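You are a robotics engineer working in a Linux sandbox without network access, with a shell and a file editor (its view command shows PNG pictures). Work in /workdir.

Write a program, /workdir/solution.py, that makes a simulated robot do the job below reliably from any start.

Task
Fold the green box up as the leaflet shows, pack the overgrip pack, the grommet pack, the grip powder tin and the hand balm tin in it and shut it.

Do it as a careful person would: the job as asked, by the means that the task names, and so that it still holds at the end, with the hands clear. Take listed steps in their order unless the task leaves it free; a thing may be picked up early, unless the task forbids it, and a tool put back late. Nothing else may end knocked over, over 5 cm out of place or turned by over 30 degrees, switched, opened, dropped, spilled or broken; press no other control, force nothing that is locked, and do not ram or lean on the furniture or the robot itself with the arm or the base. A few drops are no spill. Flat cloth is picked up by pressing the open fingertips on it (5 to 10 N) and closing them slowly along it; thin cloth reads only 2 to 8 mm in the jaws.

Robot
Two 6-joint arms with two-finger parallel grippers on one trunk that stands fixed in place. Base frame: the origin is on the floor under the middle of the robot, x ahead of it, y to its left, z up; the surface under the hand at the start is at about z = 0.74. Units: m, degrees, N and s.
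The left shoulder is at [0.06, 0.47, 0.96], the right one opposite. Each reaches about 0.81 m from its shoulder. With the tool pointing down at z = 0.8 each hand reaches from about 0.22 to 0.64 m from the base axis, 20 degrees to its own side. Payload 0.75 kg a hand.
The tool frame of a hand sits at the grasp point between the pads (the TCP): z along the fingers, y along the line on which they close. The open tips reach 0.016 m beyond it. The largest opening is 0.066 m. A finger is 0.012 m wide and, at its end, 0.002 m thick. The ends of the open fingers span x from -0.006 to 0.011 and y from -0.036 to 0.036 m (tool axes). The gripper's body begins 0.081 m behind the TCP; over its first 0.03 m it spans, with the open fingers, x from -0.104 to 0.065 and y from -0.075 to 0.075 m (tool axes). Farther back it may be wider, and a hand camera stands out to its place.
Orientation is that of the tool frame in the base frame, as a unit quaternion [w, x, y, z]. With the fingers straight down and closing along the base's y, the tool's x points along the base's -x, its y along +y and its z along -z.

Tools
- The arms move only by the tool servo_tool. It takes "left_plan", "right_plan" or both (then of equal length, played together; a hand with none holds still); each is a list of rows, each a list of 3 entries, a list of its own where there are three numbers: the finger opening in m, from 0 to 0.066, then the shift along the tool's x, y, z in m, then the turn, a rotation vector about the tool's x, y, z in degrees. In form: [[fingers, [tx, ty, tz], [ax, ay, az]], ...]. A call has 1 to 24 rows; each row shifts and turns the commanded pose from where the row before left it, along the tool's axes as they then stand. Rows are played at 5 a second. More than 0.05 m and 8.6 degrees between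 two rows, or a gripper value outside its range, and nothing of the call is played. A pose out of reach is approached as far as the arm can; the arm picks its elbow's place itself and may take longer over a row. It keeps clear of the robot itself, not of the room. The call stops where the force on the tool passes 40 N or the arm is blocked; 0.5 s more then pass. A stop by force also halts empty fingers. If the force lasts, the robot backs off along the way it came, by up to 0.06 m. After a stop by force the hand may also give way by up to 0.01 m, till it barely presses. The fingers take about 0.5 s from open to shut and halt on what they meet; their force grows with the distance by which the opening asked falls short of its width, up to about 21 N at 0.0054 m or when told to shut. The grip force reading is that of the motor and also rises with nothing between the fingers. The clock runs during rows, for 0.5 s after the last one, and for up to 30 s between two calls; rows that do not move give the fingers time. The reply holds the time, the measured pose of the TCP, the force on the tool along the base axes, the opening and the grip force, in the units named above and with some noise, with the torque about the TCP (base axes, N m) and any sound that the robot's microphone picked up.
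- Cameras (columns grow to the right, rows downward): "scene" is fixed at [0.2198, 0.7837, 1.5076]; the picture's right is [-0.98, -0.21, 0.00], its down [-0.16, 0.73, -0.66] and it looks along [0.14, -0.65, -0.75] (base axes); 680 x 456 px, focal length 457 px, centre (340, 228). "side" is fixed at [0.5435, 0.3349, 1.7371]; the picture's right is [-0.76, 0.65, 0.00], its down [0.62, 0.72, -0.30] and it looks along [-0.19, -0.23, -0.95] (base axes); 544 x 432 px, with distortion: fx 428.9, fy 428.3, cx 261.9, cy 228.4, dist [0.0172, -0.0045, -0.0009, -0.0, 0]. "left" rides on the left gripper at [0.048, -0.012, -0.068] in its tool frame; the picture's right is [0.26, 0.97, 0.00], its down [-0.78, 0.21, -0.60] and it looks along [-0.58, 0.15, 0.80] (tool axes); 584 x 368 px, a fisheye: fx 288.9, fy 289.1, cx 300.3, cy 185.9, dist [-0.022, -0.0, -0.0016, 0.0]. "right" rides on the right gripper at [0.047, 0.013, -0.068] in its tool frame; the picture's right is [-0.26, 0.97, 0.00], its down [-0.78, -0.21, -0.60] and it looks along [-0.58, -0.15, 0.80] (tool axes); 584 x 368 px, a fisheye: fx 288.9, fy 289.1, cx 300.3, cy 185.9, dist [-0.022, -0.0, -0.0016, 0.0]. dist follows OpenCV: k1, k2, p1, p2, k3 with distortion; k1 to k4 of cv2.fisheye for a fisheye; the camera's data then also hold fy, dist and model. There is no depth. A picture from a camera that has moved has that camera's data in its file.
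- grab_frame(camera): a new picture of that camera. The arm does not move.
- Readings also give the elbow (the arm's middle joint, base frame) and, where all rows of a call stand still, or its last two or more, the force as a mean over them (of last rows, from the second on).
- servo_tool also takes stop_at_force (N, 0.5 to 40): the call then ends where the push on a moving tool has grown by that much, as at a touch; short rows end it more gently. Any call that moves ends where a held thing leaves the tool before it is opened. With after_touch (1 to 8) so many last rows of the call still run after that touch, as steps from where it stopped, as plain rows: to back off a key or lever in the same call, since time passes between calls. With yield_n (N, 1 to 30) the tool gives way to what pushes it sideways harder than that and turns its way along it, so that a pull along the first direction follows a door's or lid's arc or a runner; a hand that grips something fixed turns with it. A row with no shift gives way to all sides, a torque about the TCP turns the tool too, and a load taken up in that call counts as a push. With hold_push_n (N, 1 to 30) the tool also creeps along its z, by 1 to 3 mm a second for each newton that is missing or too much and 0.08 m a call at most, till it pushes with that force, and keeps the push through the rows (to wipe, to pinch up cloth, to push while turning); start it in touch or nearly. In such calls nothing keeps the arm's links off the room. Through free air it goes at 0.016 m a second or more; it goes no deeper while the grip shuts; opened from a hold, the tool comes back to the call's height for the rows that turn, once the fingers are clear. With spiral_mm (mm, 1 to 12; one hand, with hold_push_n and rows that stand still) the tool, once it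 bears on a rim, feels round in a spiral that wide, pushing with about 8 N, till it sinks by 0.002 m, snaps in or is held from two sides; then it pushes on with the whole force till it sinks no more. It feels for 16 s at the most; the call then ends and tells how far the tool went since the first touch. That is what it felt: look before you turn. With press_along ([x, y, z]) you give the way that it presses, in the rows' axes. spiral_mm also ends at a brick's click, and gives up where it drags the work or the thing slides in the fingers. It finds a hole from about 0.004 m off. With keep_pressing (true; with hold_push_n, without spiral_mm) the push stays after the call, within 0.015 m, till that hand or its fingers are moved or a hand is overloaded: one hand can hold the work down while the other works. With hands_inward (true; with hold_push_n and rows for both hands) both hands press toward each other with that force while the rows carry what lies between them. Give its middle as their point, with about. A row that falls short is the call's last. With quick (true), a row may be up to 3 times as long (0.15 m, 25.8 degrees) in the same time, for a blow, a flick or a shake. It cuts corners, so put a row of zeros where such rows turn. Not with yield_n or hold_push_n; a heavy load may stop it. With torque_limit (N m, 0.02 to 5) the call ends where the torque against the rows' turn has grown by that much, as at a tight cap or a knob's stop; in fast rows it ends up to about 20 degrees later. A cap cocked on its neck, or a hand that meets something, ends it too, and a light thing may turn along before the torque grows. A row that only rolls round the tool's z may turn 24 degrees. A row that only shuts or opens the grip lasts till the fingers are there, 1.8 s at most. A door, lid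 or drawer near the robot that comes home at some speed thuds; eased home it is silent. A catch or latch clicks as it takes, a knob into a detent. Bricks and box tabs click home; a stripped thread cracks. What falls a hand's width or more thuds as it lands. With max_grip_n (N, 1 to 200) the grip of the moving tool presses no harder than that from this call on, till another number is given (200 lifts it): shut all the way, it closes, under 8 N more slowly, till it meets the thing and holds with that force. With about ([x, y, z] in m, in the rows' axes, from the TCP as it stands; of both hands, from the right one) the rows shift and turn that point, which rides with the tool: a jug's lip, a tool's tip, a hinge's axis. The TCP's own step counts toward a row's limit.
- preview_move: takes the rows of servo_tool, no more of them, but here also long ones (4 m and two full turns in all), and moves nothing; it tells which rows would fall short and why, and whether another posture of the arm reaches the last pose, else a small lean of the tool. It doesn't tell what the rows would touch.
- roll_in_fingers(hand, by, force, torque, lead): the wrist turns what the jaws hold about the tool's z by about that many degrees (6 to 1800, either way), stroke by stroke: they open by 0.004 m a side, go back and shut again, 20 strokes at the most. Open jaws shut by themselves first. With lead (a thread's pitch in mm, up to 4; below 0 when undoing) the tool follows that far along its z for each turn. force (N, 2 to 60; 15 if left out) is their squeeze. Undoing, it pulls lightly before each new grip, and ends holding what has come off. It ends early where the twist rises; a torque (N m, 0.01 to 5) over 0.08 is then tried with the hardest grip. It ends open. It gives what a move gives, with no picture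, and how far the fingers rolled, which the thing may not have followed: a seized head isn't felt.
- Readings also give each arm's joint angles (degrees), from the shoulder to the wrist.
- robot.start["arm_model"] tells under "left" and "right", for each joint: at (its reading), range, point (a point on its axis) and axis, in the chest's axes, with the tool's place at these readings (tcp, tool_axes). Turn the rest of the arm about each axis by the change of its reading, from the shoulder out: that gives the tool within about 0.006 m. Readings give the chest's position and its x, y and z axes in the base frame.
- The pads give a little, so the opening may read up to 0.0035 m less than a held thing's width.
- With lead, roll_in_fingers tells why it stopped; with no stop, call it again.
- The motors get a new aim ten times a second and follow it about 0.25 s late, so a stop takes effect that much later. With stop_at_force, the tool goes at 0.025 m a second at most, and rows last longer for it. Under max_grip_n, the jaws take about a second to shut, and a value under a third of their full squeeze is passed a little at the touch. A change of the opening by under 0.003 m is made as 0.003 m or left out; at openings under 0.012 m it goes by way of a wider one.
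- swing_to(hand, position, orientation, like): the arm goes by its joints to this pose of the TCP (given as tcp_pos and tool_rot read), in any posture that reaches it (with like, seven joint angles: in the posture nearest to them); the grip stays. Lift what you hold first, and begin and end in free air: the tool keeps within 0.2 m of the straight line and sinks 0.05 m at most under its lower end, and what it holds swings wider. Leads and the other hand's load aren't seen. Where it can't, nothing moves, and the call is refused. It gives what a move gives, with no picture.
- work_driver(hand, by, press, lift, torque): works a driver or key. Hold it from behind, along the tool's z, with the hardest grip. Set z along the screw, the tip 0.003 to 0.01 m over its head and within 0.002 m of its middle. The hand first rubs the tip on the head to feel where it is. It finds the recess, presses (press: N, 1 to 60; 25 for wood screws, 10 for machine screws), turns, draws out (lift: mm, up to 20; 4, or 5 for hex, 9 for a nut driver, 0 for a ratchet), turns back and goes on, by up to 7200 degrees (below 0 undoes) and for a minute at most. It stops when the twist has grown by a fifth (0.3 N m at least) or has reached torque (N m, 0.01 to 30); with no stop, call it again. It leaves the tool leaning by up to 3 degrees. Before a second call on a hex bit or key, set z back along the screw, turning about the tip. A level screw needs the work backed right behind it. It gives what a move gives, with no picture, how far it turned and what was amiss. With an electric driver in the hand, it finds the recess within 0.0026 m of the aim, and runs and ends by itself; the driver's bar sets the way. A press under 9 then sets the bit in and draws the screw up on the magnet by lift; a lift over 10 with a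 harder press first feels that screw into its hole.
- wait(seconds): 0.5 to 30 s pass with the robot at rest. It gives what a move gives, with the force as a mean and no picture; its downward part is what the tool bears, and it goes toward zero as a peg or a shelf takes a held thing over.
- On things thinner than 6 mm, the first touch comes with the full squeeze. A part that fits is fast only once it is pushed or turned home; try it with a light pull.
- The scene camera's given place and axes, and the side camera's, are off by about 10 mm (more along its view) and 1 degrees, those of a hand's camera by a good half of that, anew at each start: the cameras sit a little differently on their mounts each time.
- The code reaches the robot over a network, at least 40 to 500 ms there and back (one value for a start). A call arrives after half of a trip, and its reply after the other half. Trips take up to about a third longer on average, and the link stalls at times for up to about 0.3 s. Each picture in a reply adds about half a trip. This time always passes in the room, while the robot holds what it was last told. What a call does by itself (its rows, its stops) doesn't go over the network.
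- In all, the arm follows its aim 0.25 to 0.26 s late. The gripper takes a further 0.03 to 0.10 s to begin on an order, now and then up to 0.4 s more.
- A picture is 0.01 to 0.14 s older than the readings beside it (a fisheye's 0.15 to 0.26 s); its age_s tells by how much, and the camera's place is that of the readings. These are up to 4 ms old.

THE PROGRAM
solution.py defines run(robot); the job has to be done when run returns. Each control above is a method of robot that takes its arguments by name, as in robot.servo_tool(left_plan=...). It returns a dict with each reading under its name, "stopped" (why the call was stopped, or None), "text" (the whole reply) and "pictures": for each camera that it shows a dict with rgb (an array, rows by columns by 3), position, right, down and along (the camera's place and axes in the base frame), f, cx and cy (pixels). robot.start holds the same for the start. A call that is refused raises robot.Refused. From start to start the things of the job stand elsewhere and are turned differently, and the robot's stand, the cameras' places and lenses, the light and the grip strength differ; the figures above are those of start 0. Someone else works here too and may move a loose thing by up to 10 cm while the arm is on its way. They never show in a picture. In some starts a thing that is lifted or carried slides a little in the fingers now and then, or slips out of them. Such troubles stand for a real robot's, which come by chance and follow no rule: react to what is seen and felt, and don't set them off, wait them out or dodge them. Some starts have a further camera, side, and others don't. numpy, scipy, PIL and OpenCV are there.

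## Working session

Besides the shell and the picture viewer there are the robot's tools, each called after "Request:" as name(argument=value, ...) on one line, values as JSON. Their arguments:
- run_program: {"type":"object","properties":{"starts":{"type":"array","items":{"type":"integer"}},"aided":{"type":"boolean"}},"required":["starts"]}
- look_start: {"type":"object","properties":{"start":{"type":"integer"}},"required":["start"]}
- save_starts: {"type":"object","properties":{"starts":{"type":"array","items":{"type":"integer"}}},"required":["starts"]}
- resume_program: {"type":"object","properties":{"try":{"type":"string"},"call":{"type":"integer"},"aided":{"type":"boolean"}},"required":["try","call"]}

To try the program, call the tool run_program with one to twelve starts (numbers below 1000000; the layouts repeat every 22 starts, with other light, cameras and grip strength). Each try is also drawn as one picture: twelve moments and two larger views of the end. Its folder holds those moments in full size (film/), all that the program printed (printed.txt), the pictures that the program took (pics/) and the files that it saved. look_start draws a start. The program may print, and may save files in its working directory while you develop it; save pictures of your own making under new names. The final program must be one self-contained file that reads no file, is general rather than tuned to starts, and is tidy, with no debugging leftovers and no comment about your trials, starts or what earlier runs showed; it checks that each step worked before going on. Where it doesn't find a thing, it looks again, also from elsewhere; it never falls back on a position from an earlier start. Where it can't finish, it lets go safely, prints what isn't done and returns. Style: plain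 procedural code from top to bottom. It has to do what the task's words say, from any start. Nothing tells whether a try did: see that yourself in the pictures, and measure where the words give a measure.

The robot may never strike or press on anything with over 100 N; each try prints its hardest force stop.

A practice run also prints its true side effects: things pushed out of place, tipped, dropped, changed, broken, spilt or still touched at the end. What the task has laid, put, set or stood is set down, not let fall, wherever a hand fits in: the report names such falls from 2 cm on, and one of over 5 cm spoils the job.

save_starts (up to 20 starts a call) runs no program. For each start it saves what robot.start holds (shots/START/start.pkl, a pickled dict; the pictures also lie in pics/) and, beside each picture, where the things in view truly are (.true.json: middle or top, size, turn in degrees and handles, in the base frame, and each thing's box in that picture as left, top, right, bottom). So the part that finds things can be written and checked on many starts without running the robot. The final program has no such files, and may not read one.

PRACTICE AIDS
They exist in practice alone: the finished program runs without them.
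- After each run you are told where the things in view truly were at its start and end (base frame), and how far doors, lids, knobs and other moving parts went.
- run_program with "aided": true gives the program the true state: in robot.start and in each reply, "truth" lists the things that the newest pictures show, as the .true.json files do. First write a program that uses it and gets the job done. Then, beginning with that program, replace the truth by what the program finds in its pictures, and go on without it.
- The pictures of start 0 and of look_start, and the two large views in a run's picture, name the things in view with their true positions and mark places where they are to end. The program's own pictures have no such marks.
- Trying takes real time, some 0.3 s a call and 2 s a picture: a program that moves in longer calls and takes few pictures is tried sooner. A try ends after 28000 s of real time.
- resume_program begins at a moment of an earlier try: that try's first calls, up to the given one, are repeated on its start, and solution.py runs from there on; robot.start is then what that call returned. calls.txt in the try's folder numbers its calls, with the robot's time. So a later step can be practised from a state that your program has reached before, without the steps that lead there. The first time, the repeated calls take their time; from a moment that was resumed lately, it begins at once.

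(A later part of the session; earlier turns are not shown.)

```bash
cd /workdir && cat src/a_geom.py src/b_arm.py src/c_box.py
```

```text
import re

import cv2
import numpy as np
from scipy.ndimage import gaussian_filter1d

X, Y, Z = np.eye(3)
TABLE = 0.74
HANDS = ("left", "right")
OPEN = 0.066
DOWN = np.diag([-1.0, 1.0, -1.0])

# What the program knows at the moment: readings, commands and estimates.
S = {}


# ---------------------------------------------------------------- geometry

def turn(vector):
    """Rotation matrix of a rotation vector in degrees."""
    return cv2.Rodrigues(np.radians(np.asarray(vector, float)))[0]


def turn_of(R):
    """Rotation vector, in degrees, of a rotation matrix."""
    skew = np.array([R[2, 1] - R[1, 2], R[0, 2] - R[2, 0], R[1, 0] - R[0, 1]]) / 2
    if np.trace(R) > 2.999999:
        return np.degrees(skew)
    return np.degrees(cv2.Rodrigues(R)[0].ravel())


def unit(v):
    v = np.asarray(v, float)
    return v / (np.linalg.norm(v, axis=-1, keepdims=True) + 1e-12)


def sin(angle):
    return np.sin(np.radians(angle))


def cos(angle):
    return np.cos(np.radians(angle))


def atan(y, x):
    return np.degrees(np.arctan2(y, x))


def wrap(angle, period=360.0):
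    return (angle + period / 2) % period - period / 2


def given_pose(pic):
    """The camera's place and axes as the picture states them."""
    u, _, vt = np.linalg.svd(np.array([pic["right"], pic["down"], pic["along"]], float).T)
    return np.array(pic["position"], float), u @ vt


def project(pic, pose, points):
    """Pixels at which a camera at this pose sees the points."""
    x, y, z = np.moveaxis((np.asarray(points) - pose[0]) @ pose[1], -1, 0)
    k = pic.get("dist")
    if pic.get("model") == "fisheye":
        r = np.hypot(x, y) + 1e-12
        t = np.arctan2(r, z)
        t2 = np.minimum(t, 1.5) ** 2
        scale = t * (1 + t2 * (k[0] + t2 * (k[1] + t2 * (k[2] + t2 * k[3])))) / r
        u, v = x * scale, y * scale
    else:
        u, v = x / np.maximum(z, 1e-4), y / np.maximum(z, 1e-4)
        if k is not None:
            r2 = np.minimum(u * u + v * v, 2.0)
            scale = 1 + r2 * (k[0] + r2 * (k[1] + r2 * k[4]))
            du = 2 * k[2] * u * v + k[3] * (r2 + 2 * u * u)
            dv = 2 * k[3] * u * v + k[2] * (r2 + 2 * v * v)
            u, v = u * scale + du * (r2 < 2), v * scale + dv * (r2 < 2)
    return np.stack([pic["cx"] + pic["f"] * u, pic["cy"] + pic.get("fy", pic["f"]) * v], -1)


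def sample(image, pixels):
    """The image's values at a grid of pixel positions; black outside it."""
    at = np.clip(pixels, -9, 9999).astype(np.float32)
    return cv2.remap(image.astype(np.float32), at[..., 0], at[..., 1], cv2.INTER_LINEAR)


# ---------------------------------------------------------------- the arms

SHOULDER = {"left": np.array([0.06, 0.47, 0.96]), "right": np.array([0.06, -0.47, 0.96])}
UPPER, FORE, WRIST, CRANK = 0.3058, 0.300, 0.1997, 11.22
TIP = np.array([0.004, 0.0, 0.0153])          # middle of the shut fingers' end, tool axes
STICK = np.array([0.17, 0.28, 0.42, 0.1, 0.155, 0.165])    # degrees a joint trails by friction
RUB = np.array([0.0, 0.092, 0.0, 0.0, 0.0, 0.0])           # and more, per N m of weight
SAG = np.array([0.0, 0.16, 0.089, 0.67, 0.36, 0.0])        # degrees per N m of weight
GIVE = np.array([0.37, 0.24, 0.19, 0.5, 0.43, 1.5])         # degrees per N m of push


class Setback(RuntimeError):
    """A step went wrong in a way that another attempt may mend."""


def joint_frames(q):
    """Elbow and wrist (from the shoulder), the joints' axes, and the tool's axes."""
    waist = turn(Z * q[0])
    fore = waist @ turn(Y * (q[1] + q[2]))
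    roll = fore @ turn(Z * q[3])
    R = roll @ turn(Y * q[4]) @ turn(Z * q[5])
    elbow = waist @ [sin(q[1] + CRANK), 0, cos(q[1] + CRANK)] * UPPER
    axes = np.array([Z, waist[:, 1], waist[:, 1], fore[:, 2], roll[:, 1], R[:, 2]])
    return elbow, elbow + fore[:, 2] * FORE, axes, R


def forward(hand, q):
    _, wrist, _, R = joint_frames(q)
    return SHOULDER[hand] + wrist + R[:, 2] * WRIST, R


def inverse(hand, p, R):
    """Joint angles for a tool pose; beyond reach the elbow's angle runs out of its range."""
    wrist = p - WRIST * R[:, 2] - SHOULDER[hand]
    span = np.linalg.norm(wrist)
    d = min(span, UPPER + FORE - 1e-4)
    heading, slope = atan(wrist[1], wrist[0]), atan(np.hypot(*wrist[:2]), wrist[2])
    a = np.degrees(np.arccos((UPPER ** 2 + d * d - FORE ** 2) / (2 * UPPER * d)))
    b = np.degrees(np.arccos((FORE ** 2 + d * d - UPPER ** 2) / (2 * FORE * d)))
    W = (turn(Z * heading) @ turn(Y * (slope + b))).T @ R
    return np.array([heading, slope - a - CRANK, a + b + CRANK - 1000 * (span - d),
                     atan(W[1, 2], W[0, 2]), atan(np.hypot(*W[:2, 2]), W[2, 2]), atan(W[2, 1], -W[2, 0])])


def jacobian(q):
    """Tool shift (m) and turn (degrees) for one degree of each joint."""
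    elbow, wrist, axes, R = joint_frames(q)
    levers = wrist + R[:, 2] * WRIST - np.array([0 * Z, 0 * Z, elbow, wrist, wrist, wrist])
    return np.vstack([np.radians(np.cross(axes, levers).T), axes.T])


def weight_on(q):
    """Rough torque of the arm's own weight on each joint."""
    elbow, wrist, axes, R = joint_frames(q)
    hand = 0.85 * R @ [-0.01, 0, 0.085]
    fore = hand + 1.27 * (wrist - elbow)
    whole = fore + 2.13 * elbow
    return (np.cross([whole, whole, fore, hand, hand, hand], -9.81 * Z) * axes).sum(1)


def true_pose(hand, q, x=None):
    """Where the tool really is at these joint readings, by the calibration."""
    c = (S["x"] if x is None else x)[PART[hand]]
    p, R = forward(hand, q + c[:6] + c[6:12] * weight_on(q))
    stand = turn(c[15:18])
    return SHOULDER[hand] + stand @ (p - SHOULDER[hand]) + c[12:15], stand @ R


def joints_for(hand, p, R):
    """The joint readings at which the tool really is at this pose."""
    c = S["x"][PART[hand]]
    stand = turn(c[15:18])
    q = inverse(hand, SHOULDER[hand] + stand.T @ (p - c[12:15] - SHOULDER[hand]), stand.T @ R)
    return q - c[:6] - c[6:12] * weight_on(q)


def room(hand, aim):
    """Degrees by which an aim stays inside the comfortable range of the joints."""
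    tip, axes, _, push = aim
    q = joints_for(hand, tip - axes @ TIP, axes)
    q = q + GIVE * np.degrees(jacobian(q)[:3].T @ push)
    return min(68 - q[1], q[2] - 23, 170 - q[2], q[4] - 8, 121 - q[4], 110 - abs(q[3]), 168 - abs(q[5]))


def take_readings(reply):
    S["reply"] = reply
    for hand, side in zip(HANDS, (-1, 1)):
        q = np.delete(reply[hand + "_joint angles"], 2) * np.array([side, 1, 1, side, 1, side])
        J = jacobian(q)[:3] * 400
        miss = (reply[hand + "_tcp_pos"] - forward(hand, q)[0]) * 400
        S[hand]["q"] = q + np.linalg.solve(J.T @ J + np.eye(6), J.T @ miss)
        S[hand]["opening"] = reply[hand + "_opening"]


def tip_pose(hand):
    """Measured place of the fingers' end, and the tool's axes."""
    p, R = true_pose(hand, S[hand]["q"])
    return p + R @ TIP, R


def restart_command(hand, rise, doubt):
    """Take the measured pose, raised a little, as the commanded one."""
    arm = S[hand]
    p, R = forward(hand, arm["q"])
    arm["command"] = (p + rise * Z, R)
    arm["doubt"] = np.diag([doubt] * 3 + [100 * doubt] * 3) ** 2
    arm["aim"] = (*tip_pose(hand), arm["aim"][2] if "aim" in arm else OPEN, np.zeros(3))
    arm["aim_q"] = arm["q"]
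    arm["lead"] = np.zeros(6)


def trim_command(hand):
    """Learn from a free move where the commanded pose really stands."""
    arm = S[hand]
    J = jacobian(arm["q"])
    noise = J @ np.diag([0.05, 0.08, 0.08, 0.1, 0.1, 0.1]) ** 2 @ J.T + np.diag([7e-4] * 3 + [0.2] * 3) ** 2
    doubt = arm["doubt"] + np.diag([2e-4] * 3 + [0.02] * 3) ** 2
    (p, R), (p0, R0) = forward(hand, arm["q"]), forward(hand, arm["aim_q"])
    miss = np.r_[p - p0, turn_of(R @ R0.T)]
    noise *= max(1.0, miss @ np.linalg.solve(doubt + noise, miss) / 12)
    gain = doubt @ np.linalg.inv(doubt + noise)
    shift = gain @ miss
    arm["doubt"] = doubt - gain @ doubt
    arm["command"] = (arm["command"][0] + shift[:3], turn(shift[3:]) @ arm["command"][1])


def swing(hand, tip, axes):
    """Swing an arm through free air to a pose, after which its command is known exactly."""
    p = np.asarray(tip) - axes @ TIP
    spin = turn_of(axes)
    half = np.linalg.norm(spin) / 2
    take_readings(S["robot"].swing_to(hand=hand, position=p.tolist(), orientation=[cos(half), *unit(spin) * sin(half)]))
    restart_command(hand, 0.0, 0.0005)
    S[hand]["command"] = (p, turn(spin))


def between(a, b, t):
    """The aim (tip, axes, opening, push) a part t of the way from a to b."""
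    return (a[0] + t * (b[0] - a[0]), a[1] @ turn(t * turn_of(a[1].T @ b[1])),
            a[2] + t * (b[2] - a[2]), a[3] + t * (b[3] - a[3]))


def row_for(hand, aim):
    """The servo row that takes the hand to an aim, ahead of friction, sag and the wanted push."""
    arm = S[hand]
    tip, axes, opening, push = aim
    q = joints_for(hand, tip - axes @ TIP, axes)
    torque = np.degrees(jacobian(q)[:3].T @ push)
    growth = np.degrees(jacobian(q)[:3].T @ (push - arm["aim"][3]))
    arm["lead"] = np.clip(arm["lead"] + (q - arm["aim_q"] + 0.2 * GIVE * growth) / 0.08, -1, 1)
    weight = weight_on(q) + [0, 1.2, 0, 0, 0, 0]
    friction = STICK + RUB * np.maximum(0, weight - 0.8 * torque)
    p, R = forward(hand, q + friction * arm["lead"] - SAG * weight + GIVE * torque)
    p0, R0 = arm["command"]
    shift, spin = R0.T @ (p - p0), turn_of(R0.T @ R)
    shift /= max(1.0, np.linalg.norm(shift) / 0.049)
    spin /= max(1.0, np.linalg.norm(spin) / 8.5)
    arm.update(command=(p0 + R0 @ shift, R0 @ turn(spin)), aim=aim, aim_q=q)
    return [float(np.clip(opening, 0, OPEN)), shift.tolist(), spin.tolist()]


def play(tracks, free=True, **options):
    """Take the hands through their aims, one a row."""
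    for hand, track in tracks.items():
        if min(room(hand, aim) for aim in track) < -3:
            raise Setback(f"the {hand} hand does not reach")
    first, count = 0, max(map(len, tracks.values()))
    while first < count:
        rows = range(first, min(count, first + 24))
        plans = {hand + "_plan": [row_for(hand, track[min(i, len(track) - 1)]) for i in rows]
                 for hand, track in tracks.items()}
        take_readings(S["robot"].servo_tool(**plans, **options))
        stopped = S["reply"]["stopped"] or "out of reach" * ("out of reach" in S["reply"]["text"])
        first += 24
        if stopped:
            parted = re.search(r"row (\d+).*held thing", stopped)
            for hand in tracks:
                restart_command(hand, 0.006 if parted else 0.0, 0.006)
            tell('STOP')
            if not parted:
                raise Setback(stopped)
            first = rows[0] + int(parted[1])
    if free:
        for hand in tracks:
            trim_command(hand)


def track_through(hand, aims, step):
    """Rows' aims along straight lines through the given ones; what an aim leaves out stays."""
    last, track = S[hand]["aim"], []
    for aim in aims:
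        aim = tuple(old if new is None else np.asarray(new, float)
                    for old, new in zip(last, (*aim, None, None, None)))
        count = int(max(np.linalg.norm(aim[0] - last[0]) / step,
                        np.linalg.norm(turn_of(last[1].T @ aim[1])) / 7)) + 1
        track += [between(last, aim, (i + 1) / count) for i in range(count)]
        last = aim
    return track


def move(hand, *aims, step=0.025, free=True, **options):
    """Move one hand through aims: (tip, axes, opening, push)."""
    track = track_through(hand, aims, step)
    play({hand: track + track[-1:]}, free, **options)


# ---------------------------------------------------------------- the box

# The flat blank in mm: x across it, y from the front wall to the lid, the floor's middle at 0.
# A panel: its parent, a point on its crease, the crease's axis, and its outline (anticlockwise).
def both_sides(half):
    return half + [(-x, y) for x, y in half[::-1]]


def mirrored(outline, sx, sy):
    return [(sx * x, sy * y) for x, y in outline[::sx * sy]]


SIDE = [(86.5, -73.3), (139.7, -73.3), (139.7, 73.3), (86.5, 73.3)]
EAR = [(137.8, 73.3), (137.8, 113), (128.3, 133.2), (89.5, 133.2), (89.5, 73.3)]
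WING = [(82.5, 135.7), (94, 139.6), (104.4, 148.6), (112.9, 159.4), (120.3, 171.8), (127.2, 186),
        (127.2, 249), (82.5, 266.2)]
PANELS = {
    "floor": (None, (0, 0), Z, both_sides([(86.5, -76.5), (86.5, 76.5)])),
    "front wall": ("floor", (0, -76.5), -X, both_sides([(86, -129.5), (86, -76.5)])),
    "wall top": ("front wall", (0, -129.5), -X, both_sides([(83.7, -136.3), (83.7, -129.5)])),
    "inner wall": ("wall top", (0, -136.3), -X, both_sides([(81, -188.3), (83.7, -136.3)])),
    "back wall": ("floor", (0, 76.5), X, both_sides([(86, 76.5), (86, 129.4)])),
    "lid": ("back wall", (0, 129.4), X, both_sides([(82.5, 129.4), (82.5, 272.5)])),
    "lid flap": ("lid", (0, 272.5), X, both_sides([(77.4, 272.5), (65.7, 317.6)])),
}
for flank, sx in (("left", -1), ("right", 1)):
    PANELS[flank + " side"] = ("floor", (86.5 * sx, 0), -sx * Y, mirrored(SIDE, sx, 1))
    PANELS[flank + " front ear"] = (flank + " side", (0, -73.3), -X, mirrored(EAR, sx, -1))
    PANELS[flank + " back ear"] = (flank + " side", (0, 73.3), X, mirrored(EAR, sx, 1))
    PANELS[flank + " lid wing"] = ("lid", (82.5 * sx, 0), -sx * Y, mirrored(WING, sx, 1))
CREASES = list(PANELS)[1:]
CARD = 0.003

# The estimate S["x"], with covariance S["P"]: the box's x, y and heading, its creases' angles, for
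# each arm its joints' offsets and give, its stand and its camera's mount, and the fixed cameras.
PART = {"box": slice(0, 3), "creases": slice(3, 17), "left": slice(17, 41), "right": slice(41, 65),
        "scene": slice(65, 71), "side": slice(71, 77), "jitter": slice(77, 83)}
INDEX = {name: 3 + i for i, name in enumerate(CREASES)}
ARM_DOUBT = ([1.5] * 6 + [1e-4, 0.04, 0.08, 0.3, 0.3, 1e-4] + [0.004] * 3 + [0.4] * 3
             + [0.005] * 3 + [0.4] * 3)
CAMERA_DOUBT = [0.012] * 3 + [1.0] * 3
JITTER = [0.0005] * 3 + [0.1] * 3


def box_axes():
    return turn(Z * S["x"][2])


def at(x, y, z):
    """Base-frame place of a point given in mm in the box's axes, z from the table."""
    return np.r_[S["x"][:2], TABLE] + box_axes() @ [x, y, z] / 1000


def in_box(point):
    return (np.asarray(point) - at(0, 0, 0)) @ box_axes() * 1000


def angle(crease):
    return S["x"][INDEX[crease]]


def panel_frames(x):
    """For each panel the (origin, axes) that take points of the flat blank to the base frame."""
    frames = {"floor": (np.array([x[0], x[1], TABLE + CARD / 2]), turn(Z * x[2]))}
    for name in CREASES:
        parent, point, axis, _ = PANELS[name]
        origin, R = frames[parent]
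        pivot = np.r_[point, 0] / 1000
        folded = R @ turn(axis * x[INDEX[name]])
        frames[name] = (origin + R @ pivot - folded @ pivot, folded)
    return frames


def loosen(index, doubt, value=None):
    """Admit that parts of the estimate may have changed."""
    index = np.arange(len(S["x"]))[index]
    S["P"][index, index] += np.square(doubt)
    if value is not None:
        S["x"][index] = value
```

```bash
cd /workdir && cat src/e_util.py src/f_fold.py
```

```text
# ---------------------------------------------------------------- basic moves

def attitude(heading, pitch=0.0, roll=0.0, twist=0.0):
    """Tool axes: pointing down, then pitched towards a heading and rolled (fingertips to its left)."""
    return turn(Z * heading) @ turn(X * roll) @ turn(-Y * pitch) @ turn(Z * twist) @ DOWN


def bearing(hand, point):
    return atan(*(point - SHOULDER[hand])[1::-1])


def tool(lean_x, lean_y, twist=0.0):
    """Tool axes on the box: fingertips leaning towards its x and y, closing along its y but for the twist."""
    return box_axes() @ turn(X * lean_y) @ turn(-Y * lean_x) @ turn(Z * twist) @ DOWN


def finger(point, axes, side, gap, push=(0, 0, 0)):
    """The aim that puts the inner edge of one fingertip (0: the middle between both) at a point of the box."""
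    return at(*point) - side * axes[:, 1] * gap / 2000, axes, gap / 1000, box_axes() @ push


def easiest(hand, aims_for, choices, spare=2):
    """The first of the choices whose aims the hand reaches with ease, else the best."""
    return max(choices, key=lambda choice: min(spare, *[room(hand, aim) for aim in aims_for(choice)]))


def hover(hand, point, pitch=0.0, roll=0.0, twist=0.0):
    """The open hand's aim at a point, or as near to it as the arm reaches with ease."""
    heading = bearing(hand, point)

    def aim_at(shift):
        return point + shift * turn(Z * heading)[:, 0], attitude(heading, pitch, roll, twist), OPEN, 0 * Z

    return aim_at(easiest(hand, lambda shift: [aim_at(shift)], sorted(np.arange(-0.3, 0.2, 0.02), key=abs), 5))


def raised(aim, height, opening=None):
    return aim[0] + Z * height / 1000, aim[1], aim[2] if opening is None else opening / 1000, np.zeros(3)


def fly(hand, aim, height):
    """Rise to a height in mm over the table, cross to above the aim and come down to it."""
    here = S[hand]["aim"]
    up, over = (raised(a, max(0, height - in_box(a[0])[2])) for a in (here, aim))
    midway = sum(joints_for(hand, a[0] - a[1] @ TIP, a[1]) for a in (up, over)) / 2
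    move(hand, up, ((up[0] + over[0]) / 2, true_pose(hand, midway)[1]), over, step=0.035)
    if over[0][2] > aim[0][2]:
        move(hand, raised(aim, 0), step=0.02)


def pause(seconds):
    take_readings(S["robot"].wait(seconds=seconds))


def lift_off(hand, height=40):
    move(hand, raised(S[hand]["aim"], 3), raised(S[hand]["aim"], height), step=0.015)


def recover(hand):
    """After a setback: let go, draw the hand back and up, and find its command again."""
    tip, axes = tip_pose(hand)
    move(hand, (tip + 0.004 * Z, axes, OPEN, 0 * Z), (tip - 0.03 * axes[:, 2],), (tip - 0.05 * axes[:, 2] + 0.05 * Z,),
         step=0.01, free=False)
    swing(hand, *tip_pose(hand))


# ---------------------------------------------------------------- folding

FLANK = {-1: "left", 1: "right"}

# Where the fingers straddle each small panel: a point on its crease, its way out and its length.
SET = 0.655      # the share of a fold, beyond 12 degrees, that a crease keeps
STRADDLE = {"lid flap": ((0, 272.5), Y, 45.1), "inner wall": ((0, -136.3), -Y, 52.0)}
for sx, flank in FLANK.items():
    STRADDLE[flank + " side"] = ((86.5 * sx, 0), sx * X, 53.2)
    STRADDLE[flank + " lid wing"] = ((82.5 * sx, 217), sx * X, 44.7)


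def straddle(root, out, back, tilt, gap, force=0):
    """The aim with one fingertip on the card behind a crease and the other out beyond the panel."""
    def aim_at(lean, back, tilt, gap, force):
        axes = tool(0, 0, -90 * abs(out[0])) @ turn(Y * lean)
        side = np.sign(axes[:, 1] @ box_axes() @ out)
        point = np.r_[root, 3 + 2.4 * sin(max(tilt, 0)) + 4.8 * abs(sin(lean))] - back * out
        return finger(point, turn(box_axes() @ np.cross(out, Z) * tilt) @ axes, -side, min(66, gap), -force * Z)

    lean = easiest("left", lambda lean: [aim_at(lean, 5, a, 60, 20) for a in (0, 45)], (0, -8, 8, -16, 16))
    return aim_at(lean, back, tilt, gap, force)


def grip_force(hand):
    return S["reply"][hand + "_finger_force"]


def land(hand, aim):
    """Come down onto the card and build up the aim's push."""
    fly(hand, raised(aim, 8), 75)
    move(hand, raised(aim, 0), between(raised(aim, 0), aim, 0.5), aim, step=0.003, free=False)


def within_reach(aims):
    return [aim for aim in aims if room("left", aim) > -1]


def pry(crease):
    """Pin the card with one finger, press the other on a panel's edge and rock the hand to raise it."""
    (root, out, length), rest = STRADDLE[crease], max(0, slope(crease))
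    reach = length * (cos(rest) - 0.1 * sin(rest))
    back = min(12, 62.5 - reach)
    land("left", straddle(root, out, back, -2, back + reach + 6, 22))
    steps = [(-2, 0), (-2, 4.5), (-2, 4.5), (0, 4.5), (2, 4.5), (4, 7.5)] + [(tilt, 7.5) for tilt in range(6, 45, 4)]
    move("left", *within_reach([straddle(root, out, back, tilt, back + reach - squeeze, 22) for tilt, squeeze in steps]),
         step=0.002, free=False)
    tell('rocked', 'left'); shot('rocked')
    pause(2)
    tip, axes, opening, push = S["left"]["aim"]
    move("left", (tip + axes[:, 1] * np.sign(axes[2, 1]) * (OPEN - opening) / 2, axes, OPEN, push / 2), step=0.004, free=False)
    lift_off("left", 25)


def upright(crease):
    """Pin the card with one finger and draw a half-raised panel upright with the other."""
    root, out, _ = STRADDLE[crease]
    land("left", straddle(root, out, 11, 0, 66, 18))
    move("left", *[straddle(root, out, 11, tilt, gap, 18) for tilt, gap in ((0, 32), (10, 14), (26, 12))], step=0.002, free=False)
    pause(2)
    tell('upright', 'left')
    move("left", straddle(root, out, 11, 0, 36, 10), step=0.004, free=False)
    lift_off("left", 16)


def bend(crease, most, pose=None):
    """Pinch an upright panel and bend it over so far that it stays up; then tow the blank by it, if asked."""
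    root, out, _ = STRADDLE[crease]

    def aim_at(a, force=0):
        point = np.r_[root, 1.5] + 20 * (cos(a) * out + sin(a) * Z)
        return finger(point, straddle(root, out, 0, a - 84, 0)[1], 0, 0, -force * Z)

    around = raised(straddle(root, out, 11, 0, 40), 18)
    if np.linalg.norm(S["left"]["aim"][0] - around[0]) > 0.015:
        fly("left", around, 75)
    move("left", aim_at(84), aim_at(84), *within_reach([aim_at(a, 4) for a in np.linspace(90, most, 10)]), step=0.004, free=False)
    pause(5)
    tell('bent', 'left'); shot('bent', (-90 * abs(out[0]), 10, .4))
    move("left", *within_reach([aim_at(a) for a in np.linspace(most, 84, 6)]), step=0.006, free=False)
    if pose is not None:
        drag("left", pose)
    around = raised(straddle(root, out, 11, 0, 30), 18)
    move("left", around, around, raised(around, 50), step=0.015)


def slope(crease):
    return angle(crease) + angle("wall top") * (crease == "inner wall")


def fold(crease, least, most=135, pose=None):
    """Work a panel's crease until it stands by itself at the least angle or more."""
    for _ in range(9):
        if slope(crease) >= least:
            return
        try:
            if slope(crease) < 24:
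                pry(crease)
            else:
                if slope(crease) < 58:
                    upright(crease)
                bend(crease, most, pose)
        except Setback as e:
            print(e)
            recover("left")
        look(); tell('rest')
    raise RuntimeError(f"the {crease} does not come up")


def drag(hand, pose):
    """Slide the box, held by one hand, to another place on the table."""
    tip, axes, opening, push = S[hand]["aim"]
    grip, own, start, aims = in_box(tip), box_axes().T @ axes, S["x"][:3].copy(), []
    for t in np.linspace(0.2, 1, 5):
        S["x"][:3] = start + t * (pose - start)
        aims.append((at(*grip), box_axes() @ own, opening, push))
    move(hand, *aims, step=0.008, free=False)


# A finger's sweep round an ear: the ear's angle, and the hand's twist, opening and lean.
SWEEP = np.array([(-15, 90, 66, 18), (33, 90, 25, 18), (50, 65, 16, 18), (62, 45, 20, 14), (95, 30, 28, 5),
                  (108, 20, 33, 0), (132, 10, 46, 0), (151, 9, 60, 0), (163, 13, 66, 0)]).T


def turn_ear(sx, sy, most):
    """Pin the wall beside an ear with one finger, and sweep the ear in with the other like a pair of compasses."""
    rest = angle(ear_name(sx, sy))
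    pin = (max(36, 27 + 53 * cos(angle(FLANK[sx] + " side"))) * sx, 119 * sy, 4)

    def aim_at(a, force=16):
        twist, gap, lean = (np.interp(a, SWEEP[0], row) for row in SWEEP[1:])
        axes = tool(0, 0, twist * sx * sy) @ turn(X * 2 * sy) @ turn(Y * (lean * sx - 4))
        return finger(pin, axes, sy, gap, -force * Z)

    land("left", aim_at(rest - 22))
    for aa in np.array_split(np.linspace(rest - 10, most, 20), 4):
        move("left", *[aim_at(a) for a in aa], step=0.006, free=False)
        tell(f'ear {aa[-1]:.0f}', 'left'); shot('ear', (-60, 40, .45))
    pause(4)
    move("left", *[aim_at(a, 10) for a in np.linspace(most, SET * (most - 12), 5)], step=0.01, free=False)
    lift_off("left", 70)
    look(); tell('rest')


def stand_by():
    """Take the right hand up and out of the left one's way."""
    fly("right", (np.array([0.33, -0.17, TABLE + 0.13]), attitude(65, 20), OPEN, 0 * Z), 110)


def fold_ears():
    for sx, sy in ((-1, 1), (1, -1), (-1, -1), (1, 1)):
        turn_ear(sx, sy, 108)


def ear_name(sx, sy):
    return FLANK[sx] + (" back ear" if sy > 0 else " front ear")


def roll_front():
    """Plough the front wall up with the right hand, and roll the inner wall down into its slots with the left."""
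    def plough(y, z, pitch, force=0):
        return finger((-50, y, z), attitude(S["x"][2] + 65, pitch), 0, 0, -force * Z)

    def roller(y, z, gap, force=0):
        return finger((52, y, z), tool(-8, 0), 1, gap, -force * Z)

    land("left", finger((0, 34, 3), tool(0, 0), 0, 50, -20 * Z))
    fly("right", plough(-196, 10, 28), 70)
    for a in ((-160, 12, 28), (-142, 30, 33), (-124, 54, 40), (-100, 70, 45), (-78, 75, 45), (-62, 72, 45), (-50, 63, 45, 6)):
        move("right", plough(*a), step=0.006, free=False)
        tell(f'{a}', 'right'); shot('pl', (180, 10, .4))
    lift_off("left", 75)
    move("left", roller(50, 78, 55), roller(-42, 78, 55))
    move("left", roller(-42, 52, 55, 4), step=0.006, free=False)
    tell('both', 'left'); shot('both', (-30, 30, .5))
    move("right", plough(-55, 75, 45), plough(-150, 110, 35))
    for a in ((-42, 44, 50, 5), (-42, 38, 36, 5), (-50, 25, 27, 4), (-60, 18, 17), (-67, 15, 9), (-73, 15, 0)):
        move("left", roller(*a), step=0.004, free=False)
        tell(f'{a}', 'left'); shot('roll', (180, 10, .3))
    move("left", roller(-58, 15, 30), roller(-58, 15, 30), roller(-58, 75, 30), step=0.015)
    look(); tell('rolled')
```

```bash
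cd /workdir && cat src/d_see.py dev/dbg.py dev/y1.py dev/y2.py dev/y3.py dev/x1.py dev/r1.py mk
```

```text
# ---------------------------------------------------------------- seeing

def rim_points():
    """Points along the panels' cut edges: panel's number, place in the flat blank, outward way."""
    rims = []
    for number, (name, (_, _, _, outline)) in enumerate(PANELS.items()):
        corners = np.array(outline, float)
        for a, b in zip(corners, np.roll(corners, -1, 0)):
            length = np.linalg.norm(b - a)
            out = np.array([b[1] - a[1], a[0] - b[0]]) / length
            for t in np.linspace(3 / length, 1 - 3 / length, int(length / 4)):
                p = a + t * (b - a)
                if name == "inner wall" and out[1] < -0.9 and 28 < abs(p[0]) < 68:
                    if not 34 < abs(p[0]) < 62:
                        continue
                    p = p + 3 * out
                beyond = tuple(p + 0.5 * out)
                if all(cv2.pointPolygonTest(np.float32(o), beyond, False) < 0 for _, _, _, o in PANELS.values()):
                    rims.append((number, np.r_[p, 0] / 1000, np.r_[out, 0]))
    return [np.array(column) for column in zip(*rims)]


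RIM_PANEL, RIM_AT, RIM_OUT = rim_points()


def mount(hand, x):
    """The hand camera's place and axes in the tool frame."""
    p, R = S[hand]["mount"]
    c = x[PART[hand]]
    return p + c[18:21], turn(c[21:24]) @ R


def camera_pose(pic, x=None):
    x = S["x"] if x is None else x
    name = pic["name"]
    if name in HANDS:
        (p, R), (mp, mR) = true_pose(name, pic["q"][name], x), mount(name, x)
        p, R, c = p + R @ mp, R @ mR, x[PART["jitter"]]
    else:
        (p, R), c = given_pose(pic), x[PART[name]]
    return p + c[:3], turn(c[3:]) @ R


def tagged(pic, name):
    return dict(pic, name=name, q={hand: S[hand]["q"] for hand in HANDS},
                opening={hand: S[hand]["opening"] for hand in HANDS})


def picture(name):
    if name in HANDS:
        take_readings(S["robot"].wait(seconds=0.5))
    return tagged(S["robot"].grab_frame(camera=name)["pictures"][name], name)


def greenness(rgb):
    return (rgb[..., 1] - np.maximum(rgb[..., 0], rgb[..., 2] * 0.95)) / (rgb[..., 1] + rgb[..., 0] + 10.0)


def cross_cuts(pic, pose, points, along, out, reach):
    """Colours across edges, every half pixel from inside out, and pixels moved per metre of the point."""
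    uv = project(pic, pose, points)
    slopes = np.stack([project(pic, pose, points + 1e-5 * e) - uv for e in np.eye(3)], -1) / 1e-5
    normal = unit(np.einsum("nij,nj->ni", slopes, along))[:, ::-1] * [1, -1]
    normal *= np.where(np.einsum("ni,nij,nj->n", normal, slopes, out) < 0, -1, 1)[:, None]
    steps = np.arange(-reach - 5, reach + 5.1, 0.5)
    colours = sample(pic["rgb"], uv[:, None] + normal[:, None] * steps[:, None])
    return colours, np.einsum("ni,nij->nj", normal, slopes)


def strongest(rise, allowed, least):
    """Offset, in pixels, of the best allowed peak in each cut, and whether there is one."""
    middle = rise.shape[1] // 2
    offsets = (np.arange(rise.shape[1]) - middle) / 2
    before, after = np.roll(rise, 1, 1), np.roll(rise, -1, 1)
    peaks = allowed & (rise >= before) & (rise >= after) & (rise > least) & (abs(offsets) <= offsets[-1] - 5)
    best = (np.arange(len(rise)), (rise * peaks / (1 + 2 * (offsets / offsets[-1]) ** 2)).argmax(1))
    fine = 0.25 * (before - after)[best] / ((before - 2 * rise + after)[best] - 1e-9)
    return offsets[best[1]] + fine, peaks[best]


def finger_edges(pic, x, reach):
    """Misses between the fingers' modelled and seen outlines, and their slopes by the estimate."""
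    hand = pic["name"]
    half = pic["opening"][hand] * 500
    lines = []
    for side in (-1, 1):
        for start, way, lengths, out in (
                ((-0.8, half - 0.1, 15.3), (-0.365, 0.101, -1), np.arange(2, 56, 3), -X),
                ((8.8, half + 2.4, 15.3), (0.201, 0.428, -1), np.arange(3, 46, 3), X),
                ((-0.8, half - 0.1, 15.3), (1, 0, 0), np.arange(2, 8.1, 1.5), Z)):
            start, way = np.array(start) * [1, side, 1], np.array(way) * [1, side, 1]
            lines += [((start + s * way) / 1000, way, out) for s in lengths]
    points, along, out = map(np.array, zip(*lines))
    pose = mount(hand, x)
    colours, pull = cross_cuts(pic, pose, points, along, out, reach)
    light = colours[..., 1]
    allowed = (np.roll(light, 8, 1) < 80) & (np.roll(light, -8, 1) > 65)
    miss, found = strongest(gaussian_filter1d(light, 1.5, axis=1, order=1), allowed, 3)
    H = np.zeros((len(points), len(x)))
    H[:, PART[hand]][:, 18:] = -np.c_[pull, np.radians(np.cross(points - pose[0], pull))]
    return miss[found], H[found]


def camera_slopes(pic, x):
    """Shift and turn of the camera for a change in each part of the estimate."""
    p, R = camera_pose(pic, x)
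    slopes = np.zeros((6, len(x)))
    for i in np.r_[PART[pic["name"]], PART["jitter"]]:
        p1, R1 = camera_pose(pic, x + 1e-4 * (np.arange(len(x)) == i))
        slopes[:, i] = np.r_[p1 - p, turn_of(R1 @ R.T)] / 1e-4
    return slopes


def box_edges(pic, x, reach):
    """Misses between the card's modelled and seen edges, and their slopes by the estimate."""
    pose, frames = camera_pose(pic, x), panel_frames(x)
    origins, axes = (np.array([frames[name][i] for name in PANELS])[RIM_PANEL] for i in (0, 1))
    points = origins + np.einsum("nij,nj->ni", axes, RIM_AT)
    out = np.einsum("nij,nj->ni", axes, RIM_OUT)
    sight = unit(pose[0] - points)
    face = axes[:, :, 2] * np.sign((axes[:, :, 2] * sight).sum(1))[:, None]
    points = points - face * CARD / 2 * np.sign((out * sight).sum(1))[:, None]
    colours, pull = cross_cuts(pic, pose, points, np.cross(out, face), out, reach)
    green = greenness(colours)
    allowed = (np.roll(green, 9, 1) > 0.07) & (np.roll(green, -7, 1) < 0.02) & (np.roll(colours[..., 0], -7, 1) > 80)
    miss, found = strongest(gaussian_filter1d(colours[..., 0], 1.5, axis=1, order=1), allowed, 2)
    found &= ~((abs(abs(RIM_AT[:, 0]) - 0.087) < 0.004) & (abs(RIM_AT[:, 1]) < 0.14))
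    H = -np.c_[pull, np.radians(np.cross(points - pose[0], pull))] @ pic["slopes"]
    H[:, :2] = pull[:, :2]
    for number, name in enumerate(PANELS):
        on = RIM_PANEL == number
        while name:
            parent, point, axis, _ = PANELS[name]
            origin, R = frames[name]
            swing = np.cross(R @ axis, points[on] - origin - R @ np.r_[point, 0] / 1000)
            H[on, INDEX.get(name, 2)] = np.radians((swing * pull[on]).sum(1))
            name = parent
    return miss[found], H[found]


def fit(pic, edges, reaches):
    """Correct the estimate so that modelled edges fall on seen ones; returns how many then do."""
    jitter = PART["jitter"]
    S["P"][jitter], S["P"][:, jitter] = 0, 0
    loosen(jitter, JITTER, 0)
    pic["slopes"] = camera_slopes(pic, S["x"])
    root = np.linalg.cholesky(S["P"])
    u = np.zeros(len(root))
    for reach in reaches:
        miss, H = edges(pic, S["x"] + root @ u, reach)
        H = H @ root
        wanted = miss + H @ u
        for width in (reach, reach / 2, reach / 4, reach / 5, reach / 5):
            weight = 1 / (1 + ((wanted - H @ u) / width) ** 2) / max(1, reach / 5) ** 2
            knowledge = np.eye(len(u)) + H.T @ (H * weight[:, None])
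            u = np.linalg.solve(knowledge, H.T @ (weight * wanted))
    S["x"] = S["x"] + root @ u
    S["P"] = root @ np.linalg.solve(knowledge, root.T)
    return int((abs(wanted - H @ u) < 1.2).sum()), len(miss)


def find_blank(pics):
    """Rough place and heading of the flat blank, from pictures laid onto the table."""
    cell = 0.005
    gx, gy = np.meshgrid(np.arange(-0.2, 1.1, cell), np.arange(-0.9, 1.0, cell))
    votes = np.zeros(gx.shape, np.float32)
    for pic in pics:
        rgb = sample(pic["rgb"], project(pic, camera_pose(pic), np.stack([gx, gy, 0 * gx + TABLE], -1)))
        votes += (greenness(rgb) > 0.07) * 1.0 - ((greenness(rgb) < 0.02) & (rgb[..., 0] > 110))
    best = (0, None)
    for heading in range(-180, 180, 3):
        stencil = np.zeros((141, 141), np.float32)
        for _, _, _, outline in PANELS.values():
            corners = np.array(outline) / 1000 / cell @ turn(Z * heading)[:2, :2].T + 70
            cv2.fillPoly(stencil, [np.int32(corners.round())], 1.0)
        _, score, _, (i, j) = cv2.minMaxLoc(cv2.matchTemplate(votes, stencil, cv2.TM_CCORR) / stencil.sum())
        if score > best[0]:
            best = (score, (gx[j + 70, i + 70], gy[j + 70, i + 70], heading))
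    return best


def begin(robot):
    S.clear()
    S.update(robot=robot, left={}, right={}, x=np.zeros(83))
    S["P"] = np.diag([0.03, 0.03, 5] + [0.05] * 14 + ARM_DOUBT * 2 + CAMERA_DOUBT * 2 + JITTER) ** 2
    S["fixed"] = [name for name in ("scene", "side") if name in robot.start["pictures"]]
    take_readings(robot.start)
    for hand in HANDS:
        (p, R), (cp, cR) = forward(hand, S[hand]["q"]), given_pose(robot.start["pictures"][hand])
        S[hand]["mount"] = (R.T @ (cp - p), R.T @ cR)
        restart_command(hand, 0.008, 0.008)


import pickle, sys, os
np.set_printoptions(precision=1,suppress=True,linewidth=200)
SHORT={'front wall':'F','wall top':'T','inner wall':'I','back wall':'B','lid':'Lid','lid flap':'Fl','left side':'LS','right side':'RS','left front ear':'LFE','left back ear':'LBE','right front ear':'RFE','right back ear':'RBE','left lid wing':'LW','right lid wing':'RW'}
TRUTH={}; LOG=[]; LOCAL=False; TOLD={}
def truth_of(reply):
    return {t['name'].replace('green box ',''):t for t in reply.get('truth') or []}
def shot(*a,**k): pass
def vs(v,f='%.0f'): return ','.join(f%x for x in v)
def tell(tag,*hands):
    T=TRUTH; b=T['green box']; now={SHORT[n]:T[n]['now'] for n in SHORT if n in T}
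    now.update(x=b['centre'][0]*1000,y=b['centre'][1]*1000,yaw=b['yaw'],tilt=b['tilt'])
    s=' '.join(f"{n}={v:.0f}" for n,v in now.items() if abs(v-TOLD.get(n,0))>1.2); TOLD.update({n:v for n,v in now.items() if abs(v-TOLD.get(n,0))>1.2})
    for h in hands: s+=f" |{h[0]} miss {vs(in_box(tip_pose(h)[0])-in_box(S[h]['aim'][0]))} g{S[h]['opening']*1000:.0f}/{S['reply'][h+'_finger_force']:.0f}"+('' if LOCAL else f" F {vs(S['reply'][h+'_contact_force']@box_axes())}")
    if LOCAL:
        if hands: s+=' |'+' '.join(f"{SHORT.get(a,a)}/{SHORT.get(b,b)}:{np.linalg.norm(w):.0f}".replace('left finger','L').replace('right finger','R') for (a,b),w in SIM.contacts().items() if np.linalg.norm(w)>.6 and ('table' not in(a,b) or 'finger' in a+b))
        if SIM.notes: s+=f' !!{SIM.notes}'.replace('np.float64',''); SIM.notes={}
    print(f"[{S['reply']['t']:.0f}] {tag}: {s}",S['reply']['stopped'] or '',[v for k,v in S['reply'].items() if 'sound' in k or 'heard' in k] or '')
class Counting:
    def __init__(s,r): s.r=r; s.start=r.start; s.Refused=r.Refused; TRUTH.clear(); TOLD.clear(); TRUTH.update(truth_of(r.start))
    def __getattr__(s,n):
        f=getattr(s.r,n)
        def g(**k):
            v=f(**k); S['calls']=S.get('calls',0)+1
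            if v.get('truth'): TRUTH.update(truth_of(v))
            if not LOCAL: LOG.append(dict({k:x for k,x in v.items() if k!='pictures'},call=S['calls'],tool=n,camera=k.get('camera'),x=S['x'].copy(),cmd={h:S[h].get('command') for h in HANDS},aim={h:S[h].get('aim') for h in HANDS},lead={h:S[h].get('lead') for h in HANDS}))
            return v
        return g
def save(name):
    S['truth']=dict(TRUTH)
    if LOCAL: pickle.dump(({k:v for k,v in S.items() if k!='robot'},SIM.state()),open(f'/workdir/st/{name}_{SIM.startno}.pkl','wb'))
    else: pickle.dump({k:v for k,v in S.items() if k!='robot'},open(name+'.pkl','wb')); print('saved',name,'call',S.get('calls'))
def load(robot,path):
    S.clear()
    if LOCAL: s,b=pickle.load(open(f'/workdir/st/{os.path.basename(path)[:-4]}_{SIM.startno}.pkl','rb')); SIM.restore(b); S.update(s)
    else: S.update(pickle.load(open(path,'rb')))
    S['robot']=robot; TRUTH.update(S.get('truth',{})); TRUTH.update(truth_of(S['reply']))
def quiet(f):
    def g(robot):
        try: f(Counting(robot))
        except Exception:
            import traceback; print(traceback.format_exc()[-400:])
        pickle.dump(LOG,open('log.pkl','wb'))
        pass
    return g
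def true_box(): b=TRUTH['green box']; return np.r_[b['centre'][:2],b['yaw']]
def local_begin(robot):
    S.clear(); S.update(robot=robot,left={},right={},x=np.zeros(83),P=np.eye(83)*1e-8,fixed=[]); take_readings(robot.start)
    for h in HANDS: restart_command(h,0.008,0.008)
    S['bias']=np.zeros(3); cheat()
    for h in HANDS: swing(h,*tip_pose(h))
def cheat():
    S['x'][:3]=true_box()+S['bias']+(SIM.rng.normal(0,1,3)*[5e-4,5e-4,.15] if LOCAL else 0)
    for n in CREASES:
        if n in TRUTH: S['x'][INDEX[n]]=TRUTH[n]['now']
def look(*a,**k):
    if not LOCAL: S['robot'].grab_frame(camera='side' if 'side' in S['fixed'] else 'scene')
    cheat()
def pose_for(front,least):
    t=TRUTH['goods board']; R=turn(Z*t['yaw']); e=EDGE[SIM.startno%22] if LOCAL else S['edge']
    pts=np.array([t['centre']+R@[a,b,0] for a in np.linspace(-.075,.075,9) for b in np.linspace(-.12,.12,13)])
    for cy in np.arange(least,.4,.005):
        yaw=-8; cx=max(.39,e+.12)
        b=(pts-[cx,cy,0])@turn(Z*yaw)*1000
        if not((abs(b[:,0])<100)&(b[:,1]>-front)).any(): return np.array([cx,cy,yaw])+S['bias']
def first():
    move('right',([.3,-.35,.98],))
    fold('right side',74,135,pose_for(215,.2)); save('A')
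    fold('inner wall',22); fold('left side',74); save('sides')
def ears():
    fold_ears()
    save('ears')
def run(robot):
    local_begin(robot); first(); ears(); roll_front(); save('locked')
def run(robot):
    local_begin(robot); first(); ears(); roll_front(); stand_by(); save('locked'); turn_ear(1,1,155); turn_ear(-1,1,155)
    fold('right lid wing',78,140); fold('left lid wing',78,140); save('wings'); fold('lid flap',70,130); save('flap')
def run(robot):
    load(robot,'sides.pkl'); ears(); roll_front(); stand_by(); save('locked'); turn_ear(1,1,155); turn_ear(-1,1,155)
    fold('right lid wing',78,140); fold('left lid wing',78,140); save('wings'); fold('lid flap',70,130); save('flap')
def setup(robot):
    begin(robot)
    pics=[tagged(p,n) for n,p in robot.start['pictures'].items()]
    print([fit(p,finger_edges,(40,25,12,6,3,3)) for p in pics if p['name'] in HANDS])
    S['x'][:3]=find_blank(pics)[1]
    print([fit(p,box_edges,(25,15,8,4,3)) for p in pics])
    for h in HANDS: swing(h,forward(h,S[h]['q'])[0],DOWN)
    for h,o,sg in(('left','right',1),('right','left',-1)):
        move(o,([0.3,-sg*0.42,1.0],attitude(sg*15)),step=0.04)
        for (x,y,z),pitch,roll,tw in(((0,110,110),-5,0,-70),((-30,100,80),25,10,-30),((-30,80,90),0,0,70),((-20,120,80),35,-10,50),((0,100,70),5,0,0)):
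            fly(h,hover(h,at(x,sg*y,z),pitch+5*(sg<0),sg*roll,sg*tw),0); pic=picture(h); n=fit(pic,finger_edges,(4,3)),fit(pic,box_edges,(25,12,6,3,3))
    print(S['x'][:3]*[1000,1000,1])
    LAY=pickle.load(open('/workdir/layouts.pkl','rb')); i=min(range(22),key=lambda i:np.linalg.norm((np.r_[LAY[i]['green box']['centre'][:2],LAY[i]['green box']['yaw']]-true_box())*[1,1,.002]))
    for n,t in LAY[i].items(): TRUTH.setdefault(n,t)
    S['edge']={0:.175,1:.21,2:.25,3:.21,4:.19,5:.215,6:.24,7:.21,8:.19,9:.19,10:.25,11:.19,12:.285,13:.17,14:.175,15:.215,16:.24,17:.24,18:.24,19:.18,20:.195,21:.18}[i]
    S['bias']=S['x'][:3]-true_box(); print('bias',S['bias']*[1000,1000,1]); save('cal')
def look():
    for c in S['fixed']+['left']: S['robot'].grab_frame(camera=c)
    cheat()
def run(robot):
    setup(robot); first(); ears(); roll_front(); save('locked'); stand_by()
    fold('right lid wing',78,140); fold('left lid wing',78,140); fold('lid flap',70,130); save('flap')
#!/bin/bash
cat src/*.py dev/dbg.py $@ > solution.py; echo "run=quiet(run)" >> solution.py
```

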